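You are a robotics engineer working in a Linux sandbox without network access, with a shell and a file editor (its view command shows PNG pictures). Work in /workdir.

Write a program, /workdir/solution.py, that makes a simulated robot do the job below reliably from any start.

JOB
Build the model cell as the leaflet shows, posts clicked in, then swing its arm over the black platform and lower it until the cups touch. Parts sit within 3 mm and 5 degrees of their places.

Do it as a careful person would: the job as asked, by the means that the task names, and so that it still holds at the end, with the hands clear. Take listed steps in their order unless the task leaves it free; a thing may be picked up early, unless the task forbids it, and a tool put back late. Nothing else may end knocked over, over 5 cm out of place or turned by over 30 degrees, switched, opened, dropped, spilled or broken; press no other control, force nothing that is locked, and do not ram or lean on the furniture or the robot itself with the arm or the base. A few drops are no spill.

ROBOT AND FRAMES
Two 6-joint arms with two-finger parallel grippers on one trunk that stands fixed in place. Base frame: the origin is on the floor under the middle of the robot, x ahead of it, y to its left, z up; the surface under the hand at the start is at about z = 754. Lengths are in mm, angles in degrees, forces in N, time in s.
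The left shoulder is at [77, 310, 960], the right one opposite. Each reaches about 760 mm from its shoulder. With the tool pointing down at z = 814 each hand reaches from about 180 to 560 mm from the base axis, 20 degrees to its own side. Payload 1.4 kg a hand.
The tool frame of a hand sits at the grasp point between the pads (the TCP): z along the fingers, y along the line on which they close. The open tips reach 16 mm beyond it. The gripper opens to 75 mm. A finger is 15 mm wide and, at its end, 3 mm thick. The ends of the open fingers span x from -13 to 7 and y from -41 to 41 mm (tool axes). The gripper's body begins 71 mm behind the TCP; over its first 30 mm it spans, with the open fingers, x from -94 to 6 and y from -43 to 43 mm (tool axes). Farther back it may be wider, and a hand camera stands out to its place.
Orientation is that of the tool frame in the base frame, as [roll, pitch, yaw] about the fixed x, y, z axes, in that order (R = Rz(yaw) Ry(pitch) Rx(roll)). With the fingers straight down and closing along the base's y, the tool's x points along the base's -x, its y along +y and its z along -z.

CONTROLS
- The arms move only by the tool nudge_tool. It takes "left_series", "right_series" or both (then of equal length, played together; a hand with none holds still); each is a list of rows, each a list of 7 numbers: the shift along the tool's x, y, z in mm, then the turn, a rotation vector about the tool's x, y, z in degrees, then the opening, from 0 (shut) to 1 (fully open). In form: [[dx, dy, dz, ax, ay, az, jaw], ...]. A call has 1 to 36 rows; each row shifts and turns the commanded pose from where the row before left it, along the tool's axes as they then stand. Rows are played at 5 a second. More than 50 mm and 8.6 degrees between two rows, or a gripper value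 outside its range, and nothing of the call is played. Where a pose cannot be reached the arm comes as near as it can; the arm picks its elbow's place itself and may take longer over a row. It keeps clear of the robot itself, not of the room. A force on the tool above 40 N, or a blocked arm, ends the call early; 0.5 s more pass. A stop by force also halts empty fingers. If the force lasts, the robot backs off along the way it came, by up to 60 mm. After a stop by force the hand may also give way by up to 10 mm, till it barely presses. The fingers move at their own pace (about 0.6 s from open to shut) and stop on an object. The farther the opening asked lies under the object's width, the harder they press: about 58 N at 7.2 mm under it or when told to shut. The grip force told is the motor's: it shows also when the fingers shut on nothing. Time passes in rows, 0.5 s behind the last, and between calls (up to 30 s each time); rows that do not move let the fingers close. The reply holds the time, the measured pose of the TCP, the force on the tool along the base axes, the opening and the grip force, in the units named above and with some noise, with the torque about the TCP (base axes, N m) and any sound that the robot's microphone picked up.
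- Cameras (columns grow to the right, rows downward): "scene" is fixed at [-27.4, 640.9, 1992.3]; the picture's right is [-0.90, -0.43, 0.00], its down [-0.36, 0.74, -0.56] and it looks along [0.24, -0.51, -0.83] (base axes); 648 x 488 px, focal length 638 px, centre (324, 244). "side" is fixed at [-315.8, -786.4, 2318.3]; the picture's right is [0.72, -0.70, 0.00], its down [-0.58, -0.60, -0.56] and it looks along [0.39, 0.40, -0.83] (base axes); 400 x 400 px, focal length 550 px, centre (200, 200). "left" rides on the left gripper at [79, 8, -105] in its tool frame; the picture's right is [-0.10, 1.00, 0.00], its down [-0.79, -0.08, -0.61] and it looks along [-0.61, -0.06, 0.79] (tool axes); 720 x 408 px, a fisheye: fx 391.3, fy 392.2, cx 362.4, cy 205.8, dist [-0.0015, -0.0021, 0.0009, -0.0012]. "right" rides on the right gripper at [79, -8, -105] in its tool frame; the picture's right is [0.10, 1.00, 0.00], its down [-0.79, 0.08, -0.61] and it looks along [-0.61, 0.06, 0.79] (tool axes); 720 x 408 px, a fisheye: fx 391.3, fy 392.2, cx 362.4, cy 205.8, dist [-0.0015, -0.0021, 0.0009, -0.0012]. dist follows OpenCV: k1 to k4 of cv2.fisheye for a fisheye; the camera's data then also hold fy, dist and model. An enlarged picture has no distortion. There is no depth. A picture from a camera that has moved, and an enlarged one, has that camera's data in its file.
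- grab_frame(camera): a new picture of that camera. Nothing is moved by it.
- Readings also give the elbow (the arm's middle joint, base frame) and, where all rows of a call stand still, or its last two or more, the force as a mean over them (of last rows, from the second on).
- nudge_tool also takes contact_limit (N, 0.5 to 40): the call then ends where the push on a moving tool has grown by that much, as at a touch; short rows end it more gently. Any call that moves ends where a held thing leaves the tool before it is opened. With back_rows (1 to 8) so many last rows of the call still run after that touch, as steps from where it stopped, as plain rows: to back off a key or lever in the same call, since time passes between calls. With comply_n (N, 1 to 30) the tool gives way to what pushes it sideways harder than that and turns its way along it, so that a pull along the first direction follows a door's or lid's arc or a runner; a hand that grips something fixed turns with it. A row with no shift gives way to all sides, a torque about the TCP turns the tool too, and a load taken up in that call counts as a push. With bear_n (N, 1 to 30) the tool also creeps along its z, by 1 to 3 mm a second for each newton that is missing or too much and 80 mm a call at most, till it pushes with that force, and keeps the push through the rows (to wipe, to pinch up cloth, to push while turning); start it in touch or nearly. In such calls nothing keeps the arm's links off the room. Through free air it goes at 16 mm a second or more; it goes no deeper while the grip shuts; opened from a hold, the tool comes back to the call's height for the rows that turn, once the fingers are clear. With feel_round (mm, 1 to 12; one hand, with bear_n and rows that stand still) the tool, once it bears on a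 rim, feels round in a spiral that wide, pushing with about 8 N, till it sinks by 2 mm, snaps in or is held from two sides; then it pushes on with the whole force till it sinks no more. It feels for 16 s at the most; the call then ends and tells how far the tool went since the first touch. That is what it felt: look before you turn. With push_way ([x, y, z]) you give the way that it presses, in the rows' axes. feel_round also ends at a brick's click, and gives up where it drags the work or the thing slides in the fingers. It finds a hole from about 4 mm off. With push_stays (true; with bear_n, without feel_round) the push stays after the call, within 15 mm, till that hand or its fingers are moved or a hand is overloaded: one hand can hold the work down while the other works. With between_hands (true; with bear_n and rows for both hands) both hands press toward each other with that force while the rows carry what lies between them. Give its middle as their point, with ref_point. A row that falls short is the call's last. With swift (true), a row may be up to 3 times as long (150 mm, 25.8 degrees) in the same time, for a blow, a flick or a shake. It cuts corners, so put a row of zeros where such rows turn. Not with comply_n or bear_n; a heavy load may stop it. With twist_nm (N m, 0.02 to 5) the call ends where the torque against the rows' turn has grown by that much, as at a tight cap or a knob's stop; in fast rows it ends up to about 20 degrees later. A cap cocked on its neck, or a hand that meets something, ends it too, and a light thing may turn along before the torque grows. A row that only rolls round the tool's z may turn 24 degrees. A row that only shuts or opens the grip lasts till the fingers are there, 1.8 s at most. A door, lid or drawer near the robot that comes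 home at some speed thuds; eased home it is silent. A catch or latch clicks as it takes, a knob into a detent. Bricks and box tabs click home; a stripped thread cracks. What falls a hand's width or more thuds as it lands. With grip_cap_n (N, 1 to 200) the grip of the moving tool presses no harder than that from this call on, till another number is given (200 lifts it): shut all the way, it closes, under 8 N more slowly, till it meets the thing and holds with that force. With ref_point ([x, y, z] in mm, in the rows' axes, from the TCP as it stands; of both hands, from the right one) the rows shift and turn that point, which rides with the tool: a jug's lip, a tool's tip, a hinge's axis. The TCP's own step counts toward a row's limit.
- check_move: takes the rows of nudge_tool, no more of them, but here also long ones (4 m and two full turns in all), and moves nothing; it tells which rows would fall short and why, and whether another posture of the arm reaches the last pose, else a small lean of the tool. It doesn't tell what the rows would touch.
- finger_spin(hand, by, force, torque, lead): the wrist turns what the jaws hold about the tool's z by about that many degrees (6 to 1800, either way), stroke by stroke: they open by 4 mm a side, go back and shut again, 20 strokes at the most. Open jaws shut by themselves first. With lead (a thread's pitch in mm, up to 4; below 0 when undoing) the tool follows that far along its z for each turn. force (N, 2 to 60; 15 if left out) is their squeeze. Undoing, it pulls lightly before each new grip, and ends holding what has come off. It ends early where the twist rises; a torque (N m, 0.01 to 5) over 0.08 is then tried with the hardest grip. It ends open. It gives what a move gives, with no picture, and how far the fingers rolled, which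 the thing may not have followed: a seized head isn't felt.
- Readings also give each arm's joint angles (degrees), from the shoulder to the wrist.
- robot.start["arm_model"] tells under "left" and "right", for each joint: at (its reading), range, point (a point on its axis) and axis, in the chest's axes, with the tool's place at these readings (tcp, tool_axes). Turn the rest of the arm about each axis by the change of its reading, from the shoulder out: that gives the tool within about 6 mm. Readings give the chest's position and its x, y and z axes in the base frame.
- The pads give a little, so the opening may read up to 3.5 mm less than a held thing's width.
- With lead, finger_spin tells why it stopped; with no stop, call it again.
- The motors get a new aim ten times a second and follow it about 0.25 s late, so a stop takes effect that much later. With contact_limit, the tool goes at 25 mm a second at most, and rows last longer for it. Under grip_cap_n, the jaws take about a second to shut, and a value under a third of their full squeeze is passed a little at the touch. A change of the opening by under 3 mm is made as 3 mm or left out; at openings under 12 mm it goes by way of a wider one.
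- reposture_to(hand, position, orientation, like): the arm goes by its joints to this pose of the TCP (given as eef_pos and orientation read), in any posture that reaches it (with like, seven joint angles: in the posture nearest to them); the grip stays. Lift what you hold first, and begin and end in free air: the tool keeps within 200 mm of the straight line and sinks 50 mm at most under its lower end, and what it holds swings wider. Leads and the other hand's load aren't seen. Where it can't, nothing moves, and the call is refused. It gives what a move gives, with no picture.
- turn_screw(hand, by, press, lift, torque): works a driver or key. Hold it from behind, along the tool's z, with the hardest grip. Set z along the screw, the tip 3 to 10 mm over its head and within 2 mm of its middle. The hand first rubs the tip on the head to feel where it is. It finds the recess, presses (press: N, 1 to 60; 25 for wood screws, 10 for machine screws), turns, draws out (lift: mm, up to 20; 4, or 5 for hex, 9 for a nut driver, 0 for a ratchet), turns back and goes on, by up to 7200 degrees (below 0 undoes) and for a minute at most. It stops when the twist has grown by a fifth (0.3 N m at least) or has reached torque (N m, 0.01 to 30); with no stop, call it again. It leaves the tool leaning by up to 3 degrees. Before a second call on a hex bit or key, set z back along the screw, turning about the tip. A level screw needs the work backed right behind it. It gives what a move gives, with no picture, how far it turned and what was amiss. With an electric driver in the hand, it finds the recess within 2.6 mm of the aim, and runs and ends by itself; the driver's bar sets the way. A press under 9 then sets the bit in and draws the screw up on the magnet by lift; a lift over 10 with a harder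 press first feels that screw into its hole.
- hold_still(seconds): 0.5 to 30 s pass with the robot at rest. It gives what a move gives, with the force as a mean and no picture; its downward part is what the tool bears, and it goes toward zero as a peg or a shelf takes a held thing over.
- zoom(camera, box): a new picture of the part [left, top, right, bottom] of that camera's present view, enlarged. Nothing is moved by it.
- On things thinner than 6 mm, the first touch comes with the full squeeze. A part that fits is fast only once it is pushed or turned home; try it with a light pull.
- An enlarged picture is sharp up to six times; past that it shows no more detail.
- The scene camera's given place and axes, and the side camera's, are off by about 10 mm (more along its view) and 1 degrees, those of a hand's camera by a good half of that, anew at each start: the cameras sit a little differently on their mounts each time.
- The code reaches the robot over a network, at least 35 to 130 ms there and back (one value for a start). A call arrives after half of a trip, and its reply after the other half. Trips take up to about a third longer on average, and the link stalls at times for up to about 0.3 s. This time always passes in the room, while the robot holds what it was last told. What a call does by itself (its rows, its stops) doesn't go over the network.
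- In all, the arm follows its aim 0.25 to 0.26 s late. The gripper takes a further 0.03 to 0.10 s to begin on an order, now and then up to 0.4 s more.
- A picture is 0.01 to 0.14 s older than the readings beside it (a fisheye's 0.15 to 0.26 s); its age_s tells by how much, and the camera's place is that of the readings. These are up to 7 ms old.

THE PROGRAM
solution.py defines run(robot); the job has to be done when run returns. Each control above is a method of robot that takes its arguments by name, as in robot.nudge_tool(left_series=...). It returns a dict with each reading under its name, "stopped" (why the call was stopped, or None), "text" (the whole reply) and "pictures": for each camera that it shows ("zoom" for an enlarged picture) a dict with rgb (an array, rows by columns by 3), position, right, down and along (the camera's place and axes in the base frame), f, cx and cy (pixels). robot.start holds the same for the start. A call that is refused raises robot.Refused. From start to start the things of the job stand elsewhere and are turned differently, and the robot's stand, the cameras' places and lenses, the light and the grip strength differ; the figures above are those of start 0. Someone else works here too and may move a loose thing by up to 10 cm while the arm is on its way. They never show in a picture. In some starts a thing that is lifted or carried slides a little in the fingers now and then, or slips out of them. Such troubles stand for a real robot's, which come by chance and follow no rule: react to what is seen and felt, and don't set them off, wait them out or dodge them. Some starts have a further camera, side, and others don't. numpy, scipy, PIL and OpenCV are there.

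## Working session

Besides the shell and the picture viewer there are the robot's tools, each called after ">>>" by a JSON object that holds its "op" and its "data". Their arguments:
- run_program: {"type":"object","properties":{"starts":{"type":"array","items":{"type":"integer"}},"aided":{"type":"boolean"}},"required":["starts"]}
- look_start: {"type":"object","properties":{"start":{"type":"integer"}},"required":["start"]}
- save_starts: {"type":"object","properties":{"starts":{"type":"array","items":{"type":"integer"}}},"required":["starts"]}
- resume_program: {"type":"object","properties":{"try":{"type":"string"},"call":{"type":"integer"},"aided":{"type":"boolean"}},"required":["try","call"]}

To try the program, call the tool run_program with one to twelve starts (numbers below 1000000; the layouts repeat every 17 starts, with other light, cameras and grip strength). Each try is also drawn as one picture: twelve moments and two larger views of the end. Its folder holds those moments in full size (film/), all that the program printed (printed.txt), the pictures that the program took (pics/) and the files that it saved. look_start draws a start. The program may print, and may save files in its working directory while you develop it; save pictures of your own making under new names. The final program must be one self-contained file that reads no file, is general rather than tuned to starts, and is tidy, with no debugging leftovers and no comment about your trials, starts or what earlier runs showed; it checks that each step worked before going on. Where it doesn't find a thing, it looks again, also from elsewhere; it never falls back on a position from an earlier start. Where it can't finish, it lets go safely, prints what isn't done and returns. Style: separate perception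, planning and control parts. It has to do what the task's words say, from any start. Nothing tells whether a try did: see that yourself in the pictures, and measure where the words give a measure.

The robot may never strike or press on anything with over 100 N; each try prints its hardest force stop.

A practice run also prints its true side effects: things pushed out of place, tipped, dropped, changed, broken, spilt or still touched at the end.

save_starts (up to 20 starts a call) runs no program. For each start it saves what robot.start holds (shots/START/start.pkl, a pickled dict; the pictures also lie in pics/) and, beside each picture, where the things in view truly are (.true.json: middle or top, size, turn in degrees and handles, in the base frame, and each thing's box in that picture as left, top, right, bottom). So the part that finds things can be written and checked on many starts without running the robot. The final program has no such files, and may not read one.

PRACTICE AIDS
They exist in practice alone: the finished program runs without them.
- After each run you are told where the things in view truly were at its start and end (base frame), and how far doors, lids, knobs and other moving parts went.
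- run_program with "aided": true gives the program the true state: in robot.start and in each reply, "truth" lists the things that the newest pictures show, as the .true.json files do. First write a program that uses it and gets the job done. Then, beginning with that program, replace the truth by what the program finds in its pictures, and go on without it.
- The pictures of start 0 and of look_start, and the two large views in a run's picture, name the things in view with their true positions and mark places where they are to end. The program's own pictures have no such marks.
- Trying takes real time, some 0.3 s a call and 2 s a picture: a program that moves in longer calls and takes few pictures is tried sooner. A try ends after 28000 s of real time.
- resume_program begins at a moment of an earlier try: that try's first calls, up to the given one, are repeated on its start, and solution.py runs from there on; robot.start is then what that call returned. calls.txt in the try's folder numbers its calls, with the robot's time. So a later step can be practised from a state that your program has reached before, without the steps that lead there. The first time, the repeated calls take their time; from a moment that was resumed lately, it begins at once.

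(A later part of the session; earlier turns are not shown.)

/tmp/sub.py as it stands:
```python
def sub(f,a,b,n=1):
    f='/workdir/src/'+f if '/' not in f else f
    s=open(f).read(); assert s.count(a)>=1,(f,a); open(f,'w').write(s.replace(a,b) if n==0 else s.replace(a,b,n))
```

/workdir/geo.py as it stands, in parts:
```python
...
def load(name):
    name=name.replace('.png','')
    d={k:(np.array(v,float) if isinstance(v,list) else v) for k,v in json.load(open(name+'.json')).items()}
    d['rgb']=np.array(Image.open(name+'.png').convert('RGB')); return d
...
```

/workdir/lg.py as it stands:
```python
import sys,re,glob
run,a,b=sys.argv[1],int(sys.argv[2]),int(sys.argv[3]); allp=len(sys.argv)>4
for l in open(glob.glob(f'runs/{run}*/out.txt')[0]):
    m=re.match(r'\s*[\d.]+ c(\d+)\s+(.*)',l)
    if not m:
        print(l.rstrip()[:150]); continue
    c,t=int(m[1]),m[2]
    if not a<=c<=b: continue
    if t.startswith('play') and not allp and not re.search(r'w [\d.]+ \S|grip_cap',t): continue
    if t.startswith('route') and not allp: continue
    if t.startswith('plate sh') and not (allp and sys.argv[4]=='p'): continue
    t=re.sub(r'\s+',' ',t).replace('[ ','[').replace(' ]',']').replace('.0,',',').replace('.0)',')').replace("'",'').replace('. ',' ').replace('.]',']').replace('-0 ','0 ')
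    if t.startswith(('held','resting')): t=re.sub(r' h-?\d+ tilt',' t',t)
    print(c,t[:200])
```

```bash
cd /workdir && python3 lg.py 037_start0 52 245 | cut -c1-170 | head -120
```

```text
57 stock [(ch, -117, 445), (po, 43, 245), (po, 47, 297), (po, 43, 345), (pl, -17, -287)] t0.7
61 resting cheese False t [0 -0] d [0 0 0 -2.6 -1 -0.1] 0.10/20 0.03/6 TRUE [-75 121 15] 108.0
61 resting cheese False t [0 0] d [0 0 0 5.1 2.7 0.1] 0.10/17 0.03/6 TRUE [-75 121 15] 108.0
61 resting cheese [-74.7 120.8 14.7] t [0 0] d [0 0 0 0.3 0.8 -0.3] 0.82/228 *0.81/226 TRUE [-75 121 15] 108.0
61 resting cheese [-74.7 120.8 14.7] t [0 0] d [0 0 0 0 0 -0] 0.82/228 *0.81/226 TRUE [-75 121 15] 108.0
61 stock [(ch, -117, 445), (po, 43, 245), (po, 47, 297), (po, 43, 345), (pl, -17, -287)] t0.6
64 stock [(ch, -117, 445), (po, 43, 245), (po, 47, 297), (po, 43, 345), (pl, -17, -287)] t0.2
64 plan cheese [-117 445 1] (324, left, 20, -75, 75) t4.9
66 resting cheese [-116.7 443.6 0.9] t [0 -0] d [0 0 0 0.2 -1.2 -0.1] *1.00/140 1.00/140 0.48/67 TRUE [-118 444 1] 27.0
66 stock [(ch, -117, 444), (po, 43, 245), (po, 47, 297), (po, 43, 345), (pl, -17, -287)] t0.1
68 resting cheese [-116.8 443.3 0.5] t [0 -0] d [0 0 0 -0.1 -0.2 -0.3] *0.97/135 TRUE [-118 444 1] 27.0
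71 play l 0 {grip_cap_n: 200} p[-119.2 449.8 3.8] h-75 l20 err [-0.1 -0.6 -0.7] r0.2 F [-1 -1 0] w 49.2
73 held cheese [-119.2 442.7 48.6] t [0.5 0.2] d [0 0.2 0 -0.3 0.8 -0.7] *0.85/118 TRUE [-120 444 49] 27.0
75 held cheese [-71.7 120 70.8] t [0.3 0.1] d [0 0.1 0 0.1 0.3 0.1] *0.65/91 TRUE [-72 120 71] 13.0
77 held cheese [-73.4 118.4 57.2] t [0 0] d [0 0.1 0 0 0.2 0] *0.60/84 TRUE [-74 118 57] 12.0
79 held cheese [-74.6 119.8 45.4] t [0.1 0] d [0 0 0 0 -0.1 -0] *0.55/76 TRUE [-75 120 45] 12.0
83 resting cheese [-74.5 120.1 45.2] t [0 0] d [0 0 0 0.7 1.2 0.2] *0.96/90 TRUE [-75 120 45] 12.0
86 stock [(po, 43, 245), (po, 47, 297), (po, 43, 345), (pl, -17, -287)] t0.2
88 stock [(po, 43, 245), (po, 47, 297), (po, 43, 345), (pl, -17, -287)] t0.5
90 stock [(po, 43, 245), (po, 47, 297), (po, 43, 345), (pl, -17, -287)] t0.5
92 stock [(po, 43, 245), (po, 47, 297), (po, 43, 345), (pl, -17, -287)] t0.4
94 stock [(po, 43, 245), (po, 47, 297), (po, 43, 345), (pl, -17, -287)] t0.5
97 stock [(po, 43, 245), (po, 47, 297), (po, 43, 345), (pl, -17, -287)] t0.1
100 stock [(po, 43, 245), (po, 47, 297), (po, 43, 345), (pl, -17, -287)] t0.5
103 stock [(po, 43, 245), (po, 47, 297), (po, 43, 345), (pl, -17, -287)] t0.1
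106 plate None
106 stock [(po, 43, 245), (po, 47, 297), (po, 43, 345), (pl, -17, -287)] t0.3
108 stock [(po, 43, 245), (po, 47, 297), (po, 43, 345), (pl, -17, -287)] t0.6
111 stock [(po, 43, 245), (po, 47, 297), (po, 43, 345), (pl, -17, -287)] t0.1
114 plate None
114 stock [(po, 43, 245), (po, 47, 297), (po, 43, 345), (pl, -17, -287)] t0.5
117 stock [(po, 43, 245), (po, 47, 297), (po, 43, 345), (pl, -17, -287)] t0.1
119 plate None
119 stock [(po, 43, 245), (po, 47, 297), (po, 43, 345), (pl, -17, -287)] t0.1
121 plate None
121 stock [(po, 43, 245), (po, 47, 297), (po, 43, 345), (pl, -17, -287)] t0.1
123 plate None
123 stock [(po, 43, 245), (po, 47, 297), (po, 43, 345), (pl, -17, -287)] t0.1
125 plate None
125 stock [(po, 43, 245), (po, 47, 297), (po, 43, 345), (pl, -17, -287)] t0.1
128 stock [(po, 43, 245), (po, 47, 297), (po, 43, 345), (pl, -17, -287)] t0.6
130 stock [(po, 43, 245), (po, 47, 297), (po, 43, 345), (pl, -17, -287)] t0.4
132 stock [(po, 43, 245), (po, 47, 297), (po, 43, 345), (pl, -17, -287)] t0.5
134 stock [(po, 43, 245), (po, 47, 297), (po, 43, 345), (pl, -17, -287)] t0.4
137 stock [(po, 43, 245), (po, 47, 297), (po, 43, 345), (pl, -17, -287)] t0.1
140 stock [(po, 43, 245), (po, 47, 297), (po, 43, 345), (pl, -17, -287)] t0.5
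143 stock [(po, 43, 245), (po, 47, 297), (po, 43, 345), (pl, -17, -287)] t0.1
146 plate None
146 stock [(po, 43, 245), (po, 47, 297), (po, 43, 345), (pl, -17, -287)] t0.4
148 stock [(po, 43, 245), (po, 47, 297), (po, 43, 345), (pl, -17, -287)] t0.4
151 stock [(po, 43, 245), (po, 47, 297), (po, 43, 345), (pl, -17, -287)] t0.1
154 stock [(po, 43, 245), (po, 47, 297), (po, 43, 345), (pl, -17, -287)] t0.5
157 plate None
157 stock [(po, 43, 245), (po, 47, 297), (po, 43, 345), (pl, -17, -287)] t0.2
159 plate None
159 stock [(po, 43, 245), (po, 47, 297), (po, 43, 345), (pl, -17, -287)] t0.2
161 plate None
161 stock [(po, 43, 245), (po, 47, 297), (po, 43, 345), (pl, -17, -287)] t0.1
163 plate None
163 stock [(po, 43, 245), (po, 47, 297), (po, 43, 345), (pl, -17, -287)] t0.1
165 plate None
165 stock [(po, 43, 245), (po, 47, 297), (po, 43, 345), (pl, -17, -287)] t0.2
168 stock [(po, 43, 245), (po, 47, 297), (po, 43, 345), (pl, -17, -287)] t1.1
170 stock [(po, 43, 245), (po, 47, 297), (po, 43, 345), (pl, -17, -287)] t0.8
172 stock [(po, 43, 245), (po, 47, 297), (po, 43, 345), (pl, -17, -287)] t0.6
174 stock [(po, 43, 245), (po, 47, 297), (po, 43, 345), (pl, -17, -287)] t0.6
177 stock [(po, 43, 245), (po, 47, 297), (po, 43, 345), (pl, -17, -287)] t0.1
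180 stock [(po, 43, 245), (po, 47, 297), (po, 43, 345), (pl, -17, -287)] t0.6
183 stock [(po, 43, 245), (po, 47, 297), (po, 43, 345), (pl, -17, -287)] t0.1
186 plate None
186 stock [(po, 43, 245), (po, 47, 297), (po, 43, 345), (pl, -17, -287)] t0.2
188 plate None
188 stock [(po, 43, 245), (po, 47, 297), (po, 43, 345), (pl, -17, -287)] t0.4
191 stock [(po, 43, 245), (po, 47, 297), (po, 43, 345), (pl, -17, -287)] t0.1
194 plate None
194 stock [(po, 43, 245), (po, 47, 297), (po, 43, 345), (pl, -17, -287)] t0.4
197 stock [(po, 43, 245), (po, 47, 297), (po, 43, 345), (pl, -17, -287)] t0.1
199 stock [(po, 43, 245), (po, 47, 297), (po, 43, 345), (pl, -17, -287)] t0.1
201 stock [(po, 43, 245), (po, 47, 297), (po, 43, 345), (pl, -17, -287)] t0.1
203 stock [(po, 43, 245), (po, 47, 297), (po, 43, 345), (pl, -17, -287)] t0.1
205 plate None
205 stock [(po, 43, 245), (po, 47, 297), (po, 43, 345), (pl, -17, -287)] t0.1
205 TROUBLE Trouble no cheese is to be seen
206 play r 0 p[-150.1 -317.3 208] h-35 l11 err [-2.4 -2.3 -1.5] r0.4 F [0 0 -0] w 57.2 heard: thud
213 resting cheese [-74.4 119.5 44.5] t [4 3.7] d [-3.7 4 0 0.6 -0.5 -30.5] *0.83/53 0.04/7 TRUE [-75 120 45] 12.0
213 resting cheese [-74.5 119.8 44.6] t [0 0] d [0 0 0 0.5 -0.2 -0.4] *0.93/167 TRUE [-75 120 45] 12.0
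213 resting cheese [-74.9 120.4 15.4] t [0 0] d [0 0 0 0.1 0.4 0.4] *1.00/75 TRUE [-75 121 15] 108.0
213 resting cheese [-74.5 119.8 44.5] t [0 0] d [0 0 0 0 0 -0] *0.93/166 TRUE [-75 120 45] 12.0
213 stock [(po, 43, 245), (po, 47, 297), (po, 43, 345), (pl, -17, -287)] t0.3
216 stock [(po, 43, 245), (po, 47, 297), (po, 43, 345), (pl, -17, -287), (ch, -9, -412)] t0.2
216 plan cheese [-9 -412 1] (338, right, 10, -45, 75) t5.9
218 plate None
218 resting cheese [-6.3 -413.4 1.4] t [0 -0] d [0 0 0 2.5 -1.4 0.4] *1.00/140 1.00/140 0.41/57 TRUE [-7 -414 1] -158.0
218 stock [(po, 43, 245), (po, 47, 297), (po, 43, 345), (pl, -17, -287), (ch, -6, -413)] t0.0
220 plate None
220 resting cheese [-6.8 -413.4 1.5] t [0 -0] d [0 0 0 -0.5 0 0.1] *0.95/133 TRUE [-7 -414 1] -158.0
223 play r 0 {grip_cap_n: 200} p[-11.3 -408.8 3.5] h-45 l10 err [-2 -0.8 1.2] r0.3 F [0 0 1] w 50.0
225 plate None
225 held cheese [-10.8 -412.3 44.3] t [0.6 -0.6] d [-0.1 0.2 0 0.5 -0.5 0.2] *0.87/121 TRUE [-11 -411 44] -158.0
227 held cheese [-78.3 119.4 103] t [0.1 -0.4] d [0.1 -0.1 0 -0.8 -0.2 0.4] *0.62/86 TRUE [-78 119 103] -114.0
230 held cheese [-74.5 119.6 85] t [-0.1 -0.4] d [0 0 0 0.4 0.1 -0.2] *0.55/77 TRUE [-74 119 85] -114.0
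232 held cheese [-73.7 118.9 75.1] t [-0.3 -0.1] d [-0.1 0 0 0.3 0 -0.2] *0.53/74 TRUE [-74 119 76] -113.0
234 held cheese [-73.5 119.5 76.2] t [0 0.3] d [-0.1 0 0 0 0 0] *0.55/76 TRUE [-74 119 77] -113.0
236 held cheese [-74.6 119.1 76.4] t [-0.2 0] d [0 0 0 -0.1 0 0.1] *0.54/75 TRUE [-75 119 77] -113.0
240 resting cheese [-74.5 119.6 74.9] t [0 0] d [0 0 0 0.1 -0.1 -0.1] *0.96/90 TRUE [-74 119 75] -113.0
244 resting cheese [-74.1 119.7 74.7] t [0 0] d [0 0 0 0.9 -0.3 -0.3] *0.97/176 TRUE [-74 119 75] -113.0
244 resting cheese [-74.8 120.4 15.4] t [0 0] d [0 0 0 0.2 0.4 0.4] *1.00/74 TRUE [-75 121 15] 109.0
244 resting cheese False t [0 0] d [0 0 0 -1.2 -0.7 -0.1] 1.00/9 TRUE [-75 119 45] 13.0
244 resting cheese [-74.1 119.7 74.7] t [0 0] d [0 0 0 0 0 -0] *0.97/176 TRUE [-74 119 75] -113.0
244 stock [(po, 43, 245), (po, 47, 297), (po, 43, 345), (pl, -17, -287)] t0.0
244 end
```

```bash
cd /workdir && python3 lg.py 037_start0 52 64 a | grep -v resting | cut -c1-190; echo ...; python3 lg.py 037_start0 92 97 a | cut -c1-190;  echo ...; python3 lg.py 037_start0 203 210 a | cut -c1-190; echo; python3 lg.py 026_start0 47 56 a | cut -c1-220
```

```text
52 route 2 clear 44..58 q [43 -11 125 63 92 37] t0.0
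53 play r 8 p[-124.5 58.7 146.8] h40 l-3 err [83.2 33.7 -27] r35.4 F [0 1 -0] w 49.2
54 play r 0 p[-124.6 58.7 146.8] h40 l-3 err [83.1 33.7 -27] r35.4 F [0 0 0] w 49.2
55 route 3 clear 30..57 q [30 -11 125 63 86 -36] t0.1
56 play r 10 p[-160.1 -38 174] h67 l5 err [-0.9 0.6 0.6] r0.6 F [0 0 0] w 49.2
57 stock [(ch, -117, 445), (po, 43, 245), (po, 47, 297), (po, 43, 345), (pl, -17, -287)] t0.7
57 route 2 clear 56..74 q [54 4 117 47 104 51] t0.0
58 play r 12 p[-154.3 113.9 152.8] h3 l20 err [-0.5 -2.1 2] r0.5 F [0 -1 -1] w 49.2
59 route 2 clear 72..36 q [35 -2 123 42 80 -25] t0.0
60 play r 11 p[-112.1 48.2 151.5] h62 l20 err [-1.2 -1.6 0.8] r0.8 F [0 1 -1] w 49.2
61 stock [(ch, -117, 445), (po, 43, 245), (po, 47, 297), (po, 43, 345), (pl, -17, -287)] t0.6
61 route 3 clear 35..83 q [-45 -1 108 63 88 -8] t0.1
62 play r 20 p[-150 -316.2 208.7] h-35 l11 err [-2.2 -1.3 -1.1] r0.5 F [0 0 -0] w 49.2
64 stock [(ch, -117, 445), (po, 43, 245), (po, 47, 297), (po, 43, 345), (pl, -17, -287)] t0.2
64 plan cheese [-117 445 1] (324, left, 20, -75, 75) t4.9
64 route 2 clear 82..52 q [0 -3 141 40 73 -75] t0.0
...
92 stock [(po, 43, 245), (po, 47, 297), (po, 43, 345), (pl, -17, -287)] t0.4
92 route 2 clear 52..43 q [-37 8 99 85 90 2] t0.1
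93 play r 13 p[-166.4 -258.4 226.3] h-38 l-10 err [-2.8 -1 -0.2] r0.6 F [0 0 0] w 49.2
94 stock [(po, 43, 245), (po, 47, 297), (po, 43, 345), (pl, -17, -287)] t0.5
94 route 2 clear 43..83 q [-45 -1 108 63 88 -8] t0.0
95 play r 5 p[-150.7 -316.7 210.9] h-35 l11 err [-2.9 -1.7 0.9] r0.7 F [1 -1 -0] w 49.2
95 route 2 clear 81..52 q [37 -20 125 74 93 26] t0.1
96 play l 11 p[-225.3 370.3 206.4] h-10 l5 err [3 -2.3 -1] r0.2 F [1 0 0] w 75.0
97 stock [(po, 43, 245), (po, 47, 297), (po, 43, 345), (pl, -17, -287)] t0.1
97 route 2 clear 54..82 q [-44 0 108 64 90 -10] t0.1
...
203 stock [(po, 43, 245), (po, 47, 297), (po, 43, 345), (pl, -17, -287)] t0.1
203 route 2 clear 173..171 q [-31 53 39 78 77 -51] t0.0
204 play l 6 p[89.7 730.6 176.8] h-21 l20 err [-0.5 0.4 2.7] r0.1 F [-1 -1 -0] w 75.0
205 plate None
205 stock [(po, 43, 245), (po, 47, 297), (po, 43, 345), (pl, -17, -287)] t0.1
205 TROUBLE Trouble no cheese is to be seen
206 play r 0 p[-150.1 -317.3 208] h-35 l11 err [-2.4 -2.3 -1.5] r0.4 F [0 0 -0] w 57.2 heard: thud
207 play r 0 p[-150.2 -317.2 208] h-35 l11 err [-2.5 -2.2 -1.5] r0.6 F [0 0 0] w 73.2
208 play r 4 p[-163.2 -313.1 265.1] h-36 l11 err [-3 -1.5 -1.7] r0.7 F [-1 1 -1] w 73.2
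208 route 2 clear 170..82 q [-44 0 108 64 90 -10] t0.1
209 play l 10 p[-153.3 667.8 210.3] h35 l11 err [1.1 -1.3 1.2] r0.2 F [0 0 1] w 75.0
209 route 3 clear 75..66 q [54 4 117 47 104 51] t0.1
210 play r 20 p[-154.7 114.8 152.3] h3 l20 err [-0.9 -1.2 1.5] r0.5 F [0 0 0] w 73.2

47 play r 6 p[-204.2 -60.1 7.3] h-15 l-20 err [0.5 -0.7 1.3] r0.2 F [-1 0 0] w 75.0
48 play r 3 p[-204.1 -59.8 7] h-15 l-20 err [1.1 -1.1 2.2] r0.3 F [0 0 1] w 75.0
49 play r 0 p[-206 -59 5.6] h-15 l-20 err [-0.9 -0.3 0.9] r0.2 F [0 -1 1] w 49.4
50 play r 6 p[-207.5 -59 55.7] h-15 l-20 err [-1.4 0 0.1] r0.1 F [0 0 -1] w 49.4
51 held cheese [-200.9 -61.3 51] t [0.1 0.3] d [0 0 0 0.9 -0.2 -0.6] *0.82/73 0.72/82 TRUE [-201 -61 51] -136.0
51 route 5 clear -0..25 q [49 51 72 76 97 -24] t2.4
52 play r 32 p[-128.3 35.6 109.6] h42 l-18 err [0 0 0] r0.0 F [0 0 -1] w 0.0 stopped in row 22 (right hand): the held thing left the tool; the commanded pose is now the measured one
52 TROUBLE Halted the right arm did not get through its move
52 route 2 clear 44..58 q [43 -11 125 63 92 37] t0.0
53 play r 8 p[-207 25.5 172.1] h7 l5 err [1.1 0.3 -1.4] r0.3 F [0 1 -0] w 0.0
54 route 2 clear 57..70 q [30 -11 125 63 86 -36] t0.0
55 play r 11 p[-159.6 -38.8 173.5] h67 l5 err [-0.4 -0.2 0.1] r0.4 F [-1 0 -1] w 0.0
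56 stock [(ch, -117, 445), (po, 43, 245), (po, 47, 297), (po, 43, 345), (pl, -17, -287), (ch, -89, 16)] t0.2
56 route 2 clear 69..55 q [44 16 99 62 92 43] t0.0
  File "solution.py", line 2083, in run
    left = next((steps[k:] for k, (_, step) in enumerate(steps) if not step()), [])
  File "solution.py", line 2083, in <genexpr>
    left = next((steps[k:] for k, (_, step) in enumerate(steps) if not step()), [])
                                                                       ~~~~^^
  File "solution.py", line 2000, in stack_cheeses
    arm = self.fetch(lambda: strays() or self.search(CHEESE), goal, 25 * UP)
  File "solution.py", line 1819, in fetch
    raise Trouble("no part for the next step could be picked up")
<run_path>.Trouble: no part for the next step could be picked up

During handling of the above exception, another exception occurred:

Traceback (most recent call last):
  File "solution.py", line 2217, in run
    else: _run(robot)
          ~~~~^^^^^^^
  File "solution.py", line 2089, in run
    job.recover()
    ~~~~~~~~~~~^^
  File "solution.py", line 2068, in recover
    self.check_stack()
    ~~~~~~~~~~~~~~~~^^
  File "solution.py", line 1975, in check_stack
    arm, views = self.views_of(DISC + 40 * UP, 260, (-40, 40))
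                 ~~~~~~~~~~~~~^^^^^^^^^^^^^^^^^^^^^^^^^^^^^^^^
  File "solution.py", line 1683, in views_of
    views = [view for view in (self.look_at(arm, point, turned, distance) for turned in turns) if view]
                              ^^^^^^^^^^^^^^^^^^^^^^^^^^^^^^^^^^^^^^^^^^^^^^^^^^^^^^^^^^^^^^^^
  File "solution.py", line 1683, in <genexpr>
    views = [view for view in (self.look_at(arm, point, turned, distance) for turned in turns) if view]
                               ~~~~~~~~~~~~^^^^^^^^^^^^^^^^^^^^^^^^^^^^^^
  File "solution.py", line 1640, in look_at
    self.travel(arm, tool)
    ~~~~~~~~~~~^^^^^^^^^^^
  File "solution.py", line 1626, in travel
    arm.follow(planner.route(arm.angles, goal))
    ~~~~~~~~~~^^^^^^^^^^^^^^^^^^^^^^^^^^^^^^^^^
  File "solution.py", line 1496, in follow
    self.go(aims[1:], rest=1)
    ~~~~~~~^^^^^^^^^^^^^^^^^^
  File "solution.py", line 1485, in go
    if not self.play(aims, rest):
           ~~~~~~~~~^^^^^^^^^^^^
  File "solution.py", line 2208, in _play
    def _play(s, *a, **k): _snap(); return _pl(s, *a, **k)
                                           ~~~^^^^^^^^^^^^
  File "solution.py", line 2127, in g
    t = _time.time(); r = f(*a, **k); after(r, _time.time() - t, *a, **k); return r
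                          ~^^^^^^^^^
  File "solution.py", line 1474, in play
    self.reply = self.robot.nudge_tool(**{self.side + "_series": rows[first:first + 36]}, **options)
                 ~~~~~~~~~~~~~~~~~~~~~^^^^^^^^^^^^^^^^^^^^^^^^^^^^^^^^^^^^^^^^^^^^^^^^^^^^^^^^^^^^^^
  File "solution.py", line 2118, in g
    if _n['call'] > _MOST or _n.get('troubles', 0) > _TROUBLES: raise RuntimeError('dev cap')
                                                                ^^^^^^^^^^^^^^^^^^^^^^^^^^^^^
RuntimeError: dev cap
```

```bash
cd /workdir && cat src/g_control.py
```

```text
# ---------------------------------------------------------------------------------------------
# Control: one arm with its gripper and camera
# ---------------------------------------------------------------------------------------------

MOST_LEAD = 7.0
MOST_PUSH = 37.0
STIFFNESS = 1000 * vec(80, 80, 75, 9, 9, 9)  # of the joints, in N mm a radian


class Halted(Trouble):
    """A move that the robot stopped early."""


@dataclass
class Load:
    """A held part, with its pose in the tool's axes."""
    kind: Kind
    pose: np.ndarray
    width: float


class Arm:
    """An arm with soft joints: it comes to rest some millimetres from its aim, which corrections make up for."""

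    def __init__(self, robot, side, base, view):
        self.robot, self.side = robot, side
        self.chest = frame(robot.start["chest position"])
        self.chain = Chain(robot.start["arm_model"][side], self.chest[:3, 3])
        self.told_mount = inverse(self.chain.tool) @ view.told_pose
        mount = find_mount(view, self.told_mount)
        self.calibration = Calibration(self.chain, base, self.told_mount if mount is None else mount)
        self.angles, self.aim = self.chain.home, self.chain.tool
        self.opening, self.width = JAW_SPAN, robot.start[side + "_grip_width"]
        self.load = None
        self.clicked = False
        self.halted = False  # a stop resets the command, to a pose that is known only roughly
        self.reply = robot.start

    @property
    def posture(self):
        return self.calibration.posture(self.angles)

    @property
    def tool(self):
        return self.posture.tool

    @property
    def aimed(self):
        """The true pose that the present command stands for."""
        return self.calibration.posture(self.chain.solve(self.aim, self.angles)).tool

    @property
    def holding(self):
        return self.load is not None and self.opening == 0 and self.width > self.load.width - 5

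    @property
    def reading(self):
        return self.chain.posture(self.angles).tool

    @property
    def lag(self):
        """How far the arm is from its command; in free air it mostly comes to rest at less than 1."""
        miss = step_between(self.aim, self.reading)
        return max(norm(miss[3:]) / 6.5, norm(miss[:3]) / (1.1 * DEG))

    @property
    def foot(self):
        return self.posture.points[0]

    @property
    def force(self):
        return self.calibration.base[:3, :3] @ self.reply[self.side + "_force"]

    def read(self, pose):
        """Sets the joint angles by the tool's pose, which is read more finely than they are."""
        coarse = np.delete(self.reply[self.side + "_joint angles"], 2) * DEG
        fine = self.chain.solve(pose, coarse)
        self.angles = coarse if fine is None else fine

    def play(self, aims, rest=2, **options):
        """Commands these poses, one a row; returns whether they were all played."""
        aims = [self.aim, *aims]
        steps = [inverse(a) @ b for a, b in zip(aims, aims[1:])] + [np.eye(4)] * rest
        rows = [[*step[:3, 3].tolist(), *(turn_vector(step[:3, :3]) / DEG).tolist(), self.opening / JAW_SPAN] for step in steps]
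        self.aim = aims[-1]
        for first in range(0, len(rows), 36):
            self.reply = self.robot.nudge_tool(**{self.side + "_series": rows[first:first + 36]}, **options)
            turned = Rotation.from_euler("xyz", self.reply[self.side + "_orientation"], degrees=True)
            self.read(frame(self.reply[self.side + "_eef_pos"], turned.as_matrix()))
            self.width = self.reply[self.side + "_grip_width"]
            self.clicked |= bool(re.search(r"^heard.*(snap|click)", self.reply["text"], re.MULTILINE))
            if self.reply["stopped"] or "out of reach" in self.reply["text"]:
                self.aim, self.halted = self.reading, True
                return False
        return True

    def go(self, aims, rest=2):
        if not self.play(aims, rest):
            raise Halted(f"the {self.side} arm did not get through its move")

    def follow(self, route):
        """Travels through a list of postures; where something holds the arm up, it returns by the same way."""
        aims = [self.aim]
        for a, b in zip(route, route[1:]):
            count = len(poses_between(aims[-1], self.chain.posture(b).tool, 30, 6.5))
            for angles in np.linspace(a, b, count + 1)[1:]:
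                aims += poses_between(aims[-1], self.chain.posture(angles).tool, 45, 8)
            aims.append(aims[-1])
        self.go(aims[1:], rest=1)
        if self.lag > 1:
            self.go([], rest=4)
        if self.lag > 1 and self.halted:
            self.aim = self.reading
        self.halted = False
        if self.lag > 2.5:
            self.go(aims[-2::-1])
            raise Trouble(f"something is in the {self.side} arm's way")

    def aim_for(self, tool):
        """What the readings are when the tool truly has this pose."""
        angles = self.calibration.solve(tool, self.angles)
        if angles is None:
            raise Trouble("a pose is out of reach")
        return self.chain.posture(angles).tool

    def move(self, *tools, step=15):
        """Goes on straight lines through true tool poses."""
        aims = [self.aim]
        for tool in tools:
            aims += poses_between(aims[-1], self.aim_for(tool), step, 4)
        self.go(aims[1:])

    def correct(self, tool):
        """Shifts the command by what the arm falls short of a near pose, but never far beyond that pose."""
        wanted = self.aim_for(tool)
        lead = self.aim[:3, 3] - self.reading[:3, 3]
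        aim = shifted(wanted, lead * min(1, MOST_LEAD / (norm(lead) + 1e-9)))
        self.go(poses_between(self.aim, aim, max(norm(step_between(self.aim, aim)[3:]) / 2.9, 0.5), 4))

    def settle(self, tool, tolerance, rounds=4):
        """Corrects until the tool is within the tolerance (in x, y and z) of a pose; returns whether it is."""
        for left in range(rounds, -1, -1):
            if norm((self.tool[:3, 3] - tool[:3, 3]) / tolerance) < 1:
                return True
            if left:
                self.correct(tool)
        return False

    def push(self, force, *tools):
        """Commands what the soft joints need in order to press straight down with a force while the tool has these poses."""
        aims, angles = [self.aim], self.angles
        for tool in tools:
            angles = self.chain.solve(self.aim_for(tool), angles)
            pose, axes, points = self.chain.posture(angles)
            bent = angles - force * UP @ joint_slopes(axes, points, pose[:3, 3])[3:] / STIFFNESS
            aims += poses_between(aims[-1], self.chain.posture(bent).tool, 8, 3)
        self.go(aims[1:])

    def press(self):
        """Pushes down, harder step by step, until something clicks or slides, and eases off."""
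        start = self.tool
        with suppress(Halted):
            for count, force in enumerate(np.arange(7, 50, 3.5)):
                height = self.tool[2, 3]
                self.push(force, shifted(start, (height - start[2, 3]) * UP))
                if self.clicked or height - self.tool[2, 3] > (3.5 if count else 8) or self.force[2] > MOST_PUSH:
                    break
        self.push(0, shifted(start, (self.tool[2, 3] - start[2, 3]) * UP))

    def shut(self, force=200):
        self.opening = 0.0
        self.play([], rest=1, grip_cap_n=force)

    def release(self, opening):
        """Opens the fingers, at first only a little so that the hand comes to rest close to what it held."""
        for self.opening in sorted({min(self.width + 8, opening), opening}):
            self.play([], rest=1)
        self.load = None

    def look(self, solids):
        """A picture from the hand's camera, placed by the plate where that shows."""
        return self.place_view(View(self.robot.grab_frame(camera=self.side)["pictures"][self.side]), solids)

    def place_view(self, view, solids):
        self.read(view.told_pose @ inverse(self.told_mount))
        hide_hand(view, self.calibration.mount, self.width)
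        if self.load:
            solids = solids + placed_at(self.tool @ self.load.pose, [self.load.kind.solid])
        fit = locate_camera(view, *self.calibration.expected_camera(self.angles), Obstacles(solids))
        if fit:
            self.calibration.learn(self.angles, view.pose, fit.information)
        return view
```

```bash
cd /workdir && python3 - <<'P'
from sub import sub
sub('src/g_control.py', "self.width > self.load.width - 5", "self.width > self.load.width / 2")
P
./build.sh; cp -r src /tmp/src_backup_8
```

```text
2364 solution.py
```

>>> {"op": "run_program", "data": {"starts": [48,49,50,51,52,53,54,55,56,57,58,59], "aided": true}}

```text
start 48: the program ran to its end; ended at 477 s after 260 calls; force stops 0; side effects: none; picture: runs/038_start48/film.png
truly, at the start (base frame, mm): model platform middle [337.0, -279.0, 749.0], turned -87.0 degrees; model cheese middle [242.0, 196.0, 755.0], turned -30.0 degrees; model cheese middle [587.0, 427.0, 755.0], turned -63.0 degrees; model cheese middle [357.0, 411.0, 755.0], turned -123.0 degrees; magazine post middle [490.0, 368.0, 808.0], turned -90.0 degrees; magazine post middle [490.0, 320.0, 808.0], turned -90.0 degrees; magazine post middle [490.0, 272.0, 808.0], turned -90.0 degrees; model arm middle [458.0, 4.0, 907.0], turned to 35.0 degrees (shut -6.0, open 40.0); model arm turret middle [446.0, 35.0, 803.0], turned to 70.0 degrees (shut -25.0, open 85.0)
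truly, at the end (base frame, mm): model platform middle [353.0, -92.0, 763.0], turned -128.0 degrees; model cheese middle [370.0, 145.0, 769.0], turned 90.0 degrees; model cheese middle [369.0, 145.0, 829.0], turned -92.0 degrees; model cheese middle [369.0, 145.0, 799.0], turned -168.0 degrees; magazine post middle [353.0, 116.0, 809.0], turned -30.0 degrees; magazine post middle [353.0, 174.0, 809.0], turned -90.0 degrees; magazine post middle [403.0, 145.0, 809.0], turned -135.0 degrees
truly, parts that move: model arm turns from -6 (shut) to 40 (open) degrees: 35 at the start, -0.1 to 35.9 on the way, -0.1 at the end; model arm turret turns from -25 (shut) to 85 (open) degrees: 70 at the start, -0.2 to 70 on the way, 0.1 at the end
The cell is built and its arm is lowered.

start 49: the program ran to its end; ended at 468 s after 245 calls; force stops 0; side effects: none; picture: runs/038_start49/film.png
truly, at the start (base frame, mm): model platform middle [446.0, -501.0, 749.0], turned -117.0 degrees; model cheese middle [254.0, 132.0, 755.0], turned -120.0 degrees; model cheese middle [553.0, 41.0, 755.0], turned -155.0 degrees; model cheese middle [439.0, 308.0, 755.0], turned 79.0 degrees; magazine post middle [490.0, 168.0, 808.0], turned -90.0 degrees; magazine post middle [490.0, 120.0, 808.0], turned -90.0 degrees; magazine post middle [490.0, 72.0, 808.0], turned -90.0 degrees; model arm middle [458.0, -196.0, 907.0], turned to 35.0 degrees (shut -6.0, open 40.0); model arm turret middle [446.0, -165.0, 803.0], turned to 70.0 degrees (shut -25.0, open 85.0)
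truly, at the end (base frame, mm): model platform middle [353.0, -294.0, 763.0], turned -128.0 degrees; model cheese middle [370.0, -55.0, 799.0], turned -59.0 degrees; model cheese middle [370.0, -54.0, 769.0], turned 145.0 degrees; model cheese middle [370.0, -56.0, 829.0], turned 33.0 degrees; magazine post middle [353.0, -84.0, 809.0], turned -30.0 degrees; magazine post middle [353.0, -26.0, 809.0], turned -89.0 degrees; magazine post middle [403.0, -55.0, 809.0], turned -105.0 degrees; model arm middle [399.0, -233.0, 884.0], turned to -0.1 degrees (shut -6.0, open 40.0); model arm turret middle [454.0, -173.0, 803.0], turned to -0.1 degrees (shut -25.0, open 85.0)
truly, parts that move: model arm turns from -6 (shut) to 40 (open) degrees: 35 at the start, -0.1 to 36.4 on the way, -0.1 at the end; model arm turret turns from -25 (shut) to 85 (open) degrees: 70 at the start, -0.4 to 70 on the way, -0.1 at the end
The cell is built and its arm is lowered.

start 50: the program ran to its end; ended at 536 s after 260 calls; force stops 0; side effects: none; picture: runs/038_start50/film.png
truly, at the start (base frame, mm): model platform middle [376.0, -492.0, 749.0], turned 175.0 degrees; model cheese middle [493.0, 287.0, 755.0], turned 66.0 degrees; model cheese middle [307.0, 121.0, 755.0], turned -44.0 degrees; model cheese middle [310.0, 236.0, 755.0], turned -130.0 degrees; magazine post middle [490.0, 168.0, 808.0], turned -90.0 degrees; magazine post middle [490.0, 120.0, 808.0], turned -90.0 degrees; magazine post middle [490.0, 72.0, 808.0], turned -90.0 degrees; model arm middle [458.0, -196.0, 907.0], turned to 35.0 degrees (shut -6.0, open 40.0); model arm turret middle [446.0, -165.0, 803.0], turned to 70.0 degrees (shut -25.0, open 85.0); model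 cell leaflet middle [660.0, -219.0, 873.0], turned -102.0 degrees
truly, at the end (base frame, mm): model platform middle [352.0, -293.0, 763.0], turned -128.0 degrees; model cheese middle [370.0, -55.0, 799.0], turned 36.0 degrees; model cheese middle [370.0, -54.0, 769.0], turned -29.0 degrees; model cheese middle [370.0, -54.0, 829.0], turned 110.0 degrees; magazine post middle [353.0, -84.0, 809.0], turned -15.0 degrees; magazine post middle [353.0, -26.0, 809.0], turned -74.0 degrees; magazine post middle [403.0, -55.0, 809.0], turned -134.0 degrees; model arm middle [399.0, -233.0, 884.0], turned to -0.1 degrees (shut -6.0, open 40.0); model arm turret middle [454.0, -173.0, 803.0], turned to -0.2 degrees (shut -25.0, open 85.0)
truly, parts that move: model arm turns from -6 (shut) to 40 (open) degrees: 35 at the start, -0.1 to 35.3 on the way, -0.1 at the end; model arm turret turns from -25 (shut) to 85 (open) degrees: 70 at the start, -0.5 to 70.4 on the way, -0.2 at the end
The cell is built and its arm is lowered.

start 51: the program ran to its end; ended at 514 s after 253 calls; force stops 0; side effects: none; picture: runs/038_start51/film.png
truly, at the start (base frame, mm): model platform middle [381.0, -465.0, 749.0], turned -178.0 degrees; model cheese middle [195.0, -236.0, 755.0], turned -136.0 degrees; model cheese middle [277.0, 269.0, 755.0], turned 27.0 degrees; model cheese middle [344.0, 83.0, 755.0], turned 153.0 degrees; magazine post middle [440.0, 168.0, 808.0], turned -90.0 degrees; magazine post middle [440.0, 120.0, 808.0], turned -90.0 degrees; magazine post middle [440.0, 72.0, 808.0], turned -90.0 degrees; model arm middle [408.0, -196.0, 907.0], turned to 35.0 degrees (shut -6.0, open 40.0); model arm turret middle [396.0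, -165.0, 803.0], turned to 70.0 degrees (shut -25.0, open 85.0); model cell leaflet middle [707.0, -275.0, 873.0], turned -93.0 degrees
truly, at the end (base frame, mm): model platform middle [302.0, -293.0, 763.0], turned -128.0 degrees; model cheese middle [319.0, -55.0, 799.0], turned -61.0 degrees; model cheese middle [321.0, -55.0, 829.0], turned 87.0 degrees; model cheese middle [319.0, -55.0, 769.0], turned 123.0 degrees; magazine post middle [303.0, -84.0, 809.0], turned 15.0 degrees; magazine post middle [303.0, -26.0, 809.0], turned -60.0 degrees; magazine post middle [353.0, -55.0, 809.0], turned -164.0 degrees; model arm middle [349.0, -232.0, 884.0], turned to -0.1 degrees (shut -6.0, open 40.0); model arm turret middle [404.0, -173.0, 803.0], turned to -0.9 degrees (shut -25.0, open 85.0)
truly, parts that move: model arm turns from -6 (shut) to 40 (open) degrees: 35 at the start, -0.1 to 35.9 on the way, -0.1 at the end; model arm turret turns from -25 (shut) to 85 (open) degrees: 70 at the start, -1 to 70.3 on the way, -0.9 at the end
The cell is built and its arm is lowered.

start 52: the program ran to its end; ended at 446 s after 238 calls; force stops 0; side effects: none; picture: runs/038_start52/film.png
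truly, at the start (base frame, mm): model platform middle [378.0, -370.0, 749.0], turned -37.0 degrees; model cheese middle [349.0, 251.0, 755.0], turned -124.0 degrees; model cheese middle [564.0, 147.0, 755.0], turned 50.0 degrees; model cheese middle [574.0, 295.0, 755.0], turned -65.0 degrees; magazine post middle [490.0, 268.0, 808.0], turned -90.0 degrees; magazine post middle [490.0, 220.0, 808.0], turned -90.0 degrees; magazine post middle [490.0, 172.0, 808.0], turned -90.0 degrees; model arm middle [458.0, -96.0, 907.0], turned to 35.0 degrees (shut -6.0, open 40.0); model arm turret middle [446.0, -65.0, 803.0], turned to 70.0 degrees (shut -25.0, open 85.0); model cell leaflet middle [649.0, -190.0, 873.0], turned -84.0 degrees
truly, at the end (base frame, mm): model platform middle [352.0, -193.0, 763.0], turned -128.0 degrees; model cheese middle [371.0, 45.0, 769.0], turned -19.0 degrees; model cheese middle [370.0, 45.0, 799.0], turned 5.0 degrees; model cheese middle [370.0, 45.0, 829.0], turned -81.0 degrees; magazine post middle [353.0, 16.0, 809.0], turned 75.0 degrees; magazine post middle [353.0, 74.0, 809.0], turned -26.0 degrees; magazine post middle [403.0, 45.0, 809.0], turned -162.0 degrees; model arm middle [400.0, -133.0, 884.0], turned to -0.1 degrees (shut -6.0, open 40.0)
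truly, parts that move: model arm turns from -6 (shut) to 40 (open) degrees: 35 at the start, -0.1 to 35.1 on the way, -0.1 at the end; model arm turret turns from -25 (shut) to 85 (open) degrees: 70 at the start, -0.4 to 70.9 on the way, -0 at the end
The cell is built and its arm is lowered.

start 53: the program ran to its end; ended at 534 s after 287 calls; force stops 0; side effects: none; picture: runs/038_start53/film.png
truly, at the start (base frame, mm): model platform middle [299.0, -464.0, 749.0], turned -131.0 degrees; model cheese middle [571.0, 146.0, 755.0], turned -88.0 degrees; model cheese middle [326.0, 213.0, 755.0], turned 40.0 degrees; model cheese middle [236.0, 265.0, 755.0], turned -63.0 degrees; magazine post middle [490.0, 218.0, 808.0], turned -90.0 degrees; magazine post middle [490.0, 170.0, 808.0], turned -90.0 degrees; magazine post middle [490.0, 122.0, 808.0], turned -90.0 degrees; model arm middle [458.0, -146.0, 907.0], turned to 35.0 degrees (shut -6.0, open 40.0); model arm turret middle [446.0, -115.0, 803.0], turned to 70.0 degrees (shut -25.0, open 85.0); model cell leaflet middle [709.0, -128.0, 873.0], turned -103.0 degrees
truly, at the end (base frame, mm): model platform middle [353.0, -243.0, 763.0], turned -128.0 degrees; model cheese middle [369.0, -4.0, 799.0], turned -29.0 degrees; model cheese middle [370.0, -5.0, 769.0], turned 115.0 degrees; model cheese middle [371.0, -5.0, 829.0], turned -18.0 degrees; magazine post middle [353.0, -34.0, 809.0], turned -15.0 degrees; magazine post middle [353.0, 24.0, 809.0], turned -75.0 degrees; magazine post middle [403.0, -5.0, 809.0], turned 179.0 degrees; model arm middle [400.0, -183.0, 884.0], turned to -0.1 degrees (shut -6.0, open 40.0); model arm turret middle [454.0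, -122.0, 803.0], turned to 0.2 degrees (shut -25.0, open 85.0)
truly, parts that move: model arm turns from -6 (shut) to 40 (open) degrees: 35 at the start, -0.1 to 35 on the way, -0.1 at the end; model arm turret turns from -25 (shut) to 85 (open) degrees: 70 at the start, -0.4 to 70 on the way, 0.2 at the end
The cell is built and its arm is lowered.

start 54: the program ran to its end; ended at 506 s after 263 calls; force stops 0; side effects: none; picture: runs/038_start54/film.png
truly, at the start (base frame, mm): model platform middle [274.0, -458.0, 749.0], turned -31.0 degrees; model cheese middle [416.0, 76.0, 755.0], turned -7.0 degrees; model cheese middle [538.0, 290.0, 755.0], turned 45.0 degrees; model cheese middle [376.0, 315.0, 755.0], turned -64.0 degrees; magazine post middle [490.0, 168.0, 808.0], turned -90.0 degrees; magazine post middle [490.0, 120.0, 808.0], turned -90.0 degrees; magazine post middle [490.0, 72.0, 808.0], turned -90.0 degrees; model arm middle [458.0, -196.0, 907.0], turned to 35.0 degrees (shut -6.0, open 40.0); model arm turret middle [446.0, -165.0, 803.0], turned to 70.0 degrees (shut -25.0, open 85.0); model cell leaflet middle [667.0, -174.0, 873.0], turned -98.0 degrees
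truly, at the end (base frame, mm): model platform middle [353.0, -293.0, 763.0], turned 52.0 degrees; model cheese middle [370.0, -54.0, 769.0], turned -82.0 degrees; model cheese middle [370.0, -55.0, 829.0], turned 1.0 degrees; model cheese middle [369.0, -55.0, 799.0], turned -34.0 degrees; magazine post middle [353.0, -84.0, 809.0], turned -31.0 degrees; magazine post middle [353.0, -26.0, 809.0], turned -46.0 degrees; magazine post middle [403.0, -55.0, 809.0], turned -104.0 degrees; model arm middle [400.0, -233.0, 884.0], turned to -0.1 degrees (shut -6.0, open 40.0); model arm turret middle [454.0, -172.0, 803.0], turned to 0.0 degrees (shut -25.0, open 85.0)
truly, parts that move: model arm turns from -6 (shut) to 40 (open) degrees: 35 at the start, -0.1 to 36 on the way, -0.1 at the end; model arm turret turns from -25 (shut) to 85 (open) degrees: 70 at the start, -0.5 to 70.4 on the way, 0 at the end
The cell is built and its arm is lowered.

start 55: the program ran to its end; ended at 471 s after 241 calls; force stops 0; side effects: none; picture: runs/038_start55/film.png
truly, at the start (base frame, mm): model platform middle [358.0, -491.0, 749.0], turned 65.0 degrees; model cheese middle [566.0, 206.0, 755.0], turned -169.0 degrees; model cheese middle [349.0, 243.0, 755.0], turned -12.0 degrees; model cheese middle [226.0, 109.0, 755.0], turned 41.0 degrees; magazine post middle [440.0, 168.0, 808.0], turned -90.0 degrees; magazine post middle [440.0, 120.0, 808.0], turned -90.0 degrees; magazine post middle [440.0, 72.0, 808.0], turned -90.0 degrees; model arm middle [408.0, -196.0, 907.0], turned to 35.0 degrees (shut -6.0, open 40.0); model arm turret middle [396.0, -165.0, 803.0], turned to 70.0 degrees (shut -25.0, open 85.0); model cell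 leaflet middle [582.0, -279.0, 873.0], turned -92.0 degrees
truly, at the end (base frame, mm): model platform middle [303.0, -292.0, 763.0], turned 52.0 degrees; model cheese middle [321.0, -54.0, 829.0], turned 161.0 degrees; model cheese middle [321.0, -54.0, 799.0], turned -27.0 degrees; model cheese middle [320.0, -55.0, 769.0], turned 161.0 degrees; magazine post middle [303.0, -84.0, 809.0], turned -30.0 degrees; magazine post middle [303.0, -26.0, 809.0], turned -74.0 degrees; magazine post middle [353.0, -55.0, 809.0], turned -150.0 degrees; model arm middle [350.0, -233.0, 884.0], turned to -0.1 degrees (shut -6.0, open 40.0); model arm turret middle [404.0, -172.0, 803.0], turned to 0.0 degrees (shut -25.0, open 85.0); model cell leaflet middle [582.0, -279.0, 873.0], turned -92.0 degrees
truly, parts that move: model arm turns from -6 (shut) to 40 (open) degrees: 35 at the start, -0.1 to 36.4 on the way, -0.1 at the end; model arm turret turns from -25 (shut) to 85 (open) degrees: 70 at the start, -0.3 to 70 on the way, 0 at the end
The cell is built and its arm is lowered.

start 56: the program ran to its end; ended at 502 s after 250 calls; force stops 0; side effects: none; picture: runs/038_start56/film.png
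truly, at the start (base frame, mm): model platform middle [319.0, -399.0, 749.0], turned -114.0 degrees; model cheese middle [280.0, 400.0, 755.0], turned -147.0 degrees; model cheese middle [597.0, 340.0, 755.0], turned -113.0 degrees; model cheese middle [240.0, 107.0, 755.0], turned 49.0 degrees; magazine post middle [490.0, 268.0, 808.0], turned -90.0 degrees; magazine post middle [490.0, 220.0, 808.0], turned -90.0 degrees; magazine post middle [490.0, 172.0, 808.0], turned -90.0 degrees; model arm middle [458.0, -96.0, 907.0], turned to 35.0 degrees (shut -6.0, open 40.0); model arm turret middle [446.0, -65.0, 803.0], turned to 70.0 degrees (shut -25.0, open 85.0); model cell leaflet middle [704.0, -184.0, 873.0], turned -109.0 degrees
truly, at the end (base frame, mm): model platform middle [353.0, -193.0, 763.0], turned -128.0 degrees; model cheese middle [370.0, 45.0, 769.0], turned -131.0 degrees; model cheese middle [370.0, 45.0, 799.0], turned -143.0 degrees; model cheese middle [371.0, 45.0, 829.0], turned 34.0 degrees; magazine post middle [353.0, 16.0, 809.0], turned -30.0 degrees; magazine post middle [353.0, 74.0, 809.0], turned -75.0 degrees; magazine post middle [403.0, 45.0, 809.0], turned -164.0 degrees; model arm middle [399.0, -133.0, 884.0], turned to -0.1 degrees (shut -6.0, open 40.0)
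truly, parts that move: model arm turns from -6 (shut) to 40 (open) degrees: 35 at the start, -0.1 to 35.7 on the way, -0.1 at the end; model arm turret turns from -25 (shut) to 85 (open) degrees: 70 at the start, -0.3 to 70.7 on the way, -0.1 at the end
The cell is built and its arm is lowered.

start 57: the program ran to its end; ended at 458 s after 246 calls; force stops 0; side effects: none; picture: runs/038_start57/film.png
truly, at the start (base frame, mm): model platform middle [307.0, -293.0, 749.0], turned -131.0 degrees; model cheese middle [560.0, 156.0, 755.0], turned -73.0 degrees; model cheese middle [377.0, 304.0, 755.0], turned -95.0 degrees; model cheese middle [372.0, 198.0, 755.0], turned -131.0 degrees; magazine post middle [490.0, 318.0, 808.0], turned -90.0 degrees; magazine post middle [490.0, 270.0, 808.0], turned -90.0 degrees; magazine post middle [490.0, 222.0, 808.0], turned -90.0 degrees; model arm middle [458.0, -46.0, 907.0], turned to 35.0 degrees (shut -6.0, open 40.0); model arm turret middle [446.0, -15.0, 803.0], turned to 70.0 degrees (shut -25.0, open 85.0)
truly, at the end (base frame, mm): model platform middle [353.0, -143.0, 763.0], turned 52.0 degrees; model cheese middle [370.0, 95.0, 799.0], turned -73.0 degrees; model cheese middle [370.0, 94.0, 829.0], turned -95.0 degrees; model cheese middle [370.0, 95.0, 769.0], turned -11.0 degrees; magazine post middle [353.0, 66.0, 809.0], turned -30.0 degrees; magazine post middle [353.0, 124.0, 809.0], turned -75.0 degrees; magazine post middle [403.0, 95.0, 809.0], turned -135.0 degrees; model arm middle [399.0, -82.0, 884.0], turned to -0.1 degrees (shut -6.0, open 40.0)
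truly, parts that move: model arm turns from -6 (shut) to 40 (open) degrees: 35 at the start, -0.1 to 36.3 on the way, -0.1 at the end; model arm turret turns from -25 (shut) to 85 (open) degrees: 70 at the start, -0.8 to 71.6 on the way, -0.7 at the end
The cell is built and its arm is lowered.

start 58: the program ran to its end; ended at 489 s after 255 calls; force stops 0; side effects: none; picture: runs/038_start58/film.png
truly, at the start (base frame, mm): model platform middle [582.0, -358.0, 749.0], turned 32.0 degrees; model cheese middle [392.0, 260.0, 755.0], turned -148.0 degrees; model cheese middle [295.0, 79.0, 755.0], turned -2.0 degrees; model cheese middle [324.0, 382.0, 755.0], turned 11.0 degrees; magazine post middle [540.0, 268.0, 808.0], turned -90.0 degrees; magazine post middle [540.0, 220.0, 808.0], turned -90.0 degrees; magazine post middle [540.0, 172.0, 808.0], turned -90.0 degrees; model arm middle [508.0, -96.0, 907.0], turned to 35.0 degrees (shut -6.0, open 40.0); model arm turret middle [496.0, -65.0, 803.0], turned to 70.0 degrees (shut -25.0, open 85.0)
truly, at the end (base frame, mm): model platform middle [403.0, -193.0, 763.0], turned 52.0 degrees; model cheese middle [419.0, 44.0, 799.0], turned -73.0 degrees; model cheese middle [420.0, 45.0, 769.0], turned 14.0 degrees; model cheese middle [419.0, 45.0, 829.0], turned -4.0 degrees; magazine post middle [403.0, 16.0, 809.0], turned -30.0 degrees; magazine post middle [403.0, 74.0, 809.0], turned -119.0 degrees; magazine post middle [453.0, 45.0, 809.0], turned -134.0 degrees; model arm middle [450.0, -134.0, 884.0], turned to -0.1 degrees (shut -6.0, open 40.0)
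truly, parts that move: model arm turns from -6 (shut) to 40 (open) degrees: 35 at the start, -0.1 to 35.4 on the way, -0.1 at the end; model arm turret turns from -25 (shut) to 85 (open) degrees: 70 at the start, -0.1 to 70 on the way, 0.6 at the end
The cell is built and its arm is lowered.

start 59: the program ran to its end; ended at 472 s after 264 calls; force stops 0; side effects: none; picture: runs/038_start59/film.png
truly, at the start (base frame, mm): model platform middle [462.0, -356.0, 749.0], turned 40.0 degrees; model cheese middle [335.0, 272.0, 755.0], turned -42.0 degrees; model cheese middle [459.0, 315.0, 755.0], turned -61.0 degrees; model cheese middle [640.0, 230.0, 755.0], turned 53.0 degrees; magazine post middle [540.0, 318.0, 808.0], turned -90.0 degrees; magazine post middle [540.0, 270.0, 808.0], turned -90.0 degrees; magazine post middle [540.0, 222.0, 808.0], turned -90.0 degrees; model arm middle [508.0, -46.0, 907.0], turned to 35.0 degrees (shut -6.0, open 40.0); model arm turret middle [496.0, -15.0, 803.0], turned to 70.0 degrees (shut -25.0, open 85.0)
truly, at the end (base frame, mm): model platform middle [403.0, -143.0, 763.0], turned 52.0 degrees; model cheese middle [421.0, 95.0, 769.0], turned 33.0 degrees; model cheese middle [420.0, 95.0, 799.0], turned -61.0 degrees; model cheese middle [420.0, 95.0, 829.0], turned 8.0 degrees; magazine post middle [403.0, 66.0, 809.0], turned -30.0 degrees; magazine post middle [403.0, 124.0, 809.0], turned -90.0 degrees; magazine post middle [453.0, 95.0, 809.0], turned 135.0 degrees
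truly, parts that move: model arm turns from -6 (shut) to 40 (open) degrees: 35 at the start, -0.1 to 35.1 on the way, -0.1 at the end; model arm turret turns from -25 (shut) to 85 (open) degrees: 70 at the start, 0.2 to 70.3 on the way, 0.5 at the end
The cell is built and its arm is lowered.
```

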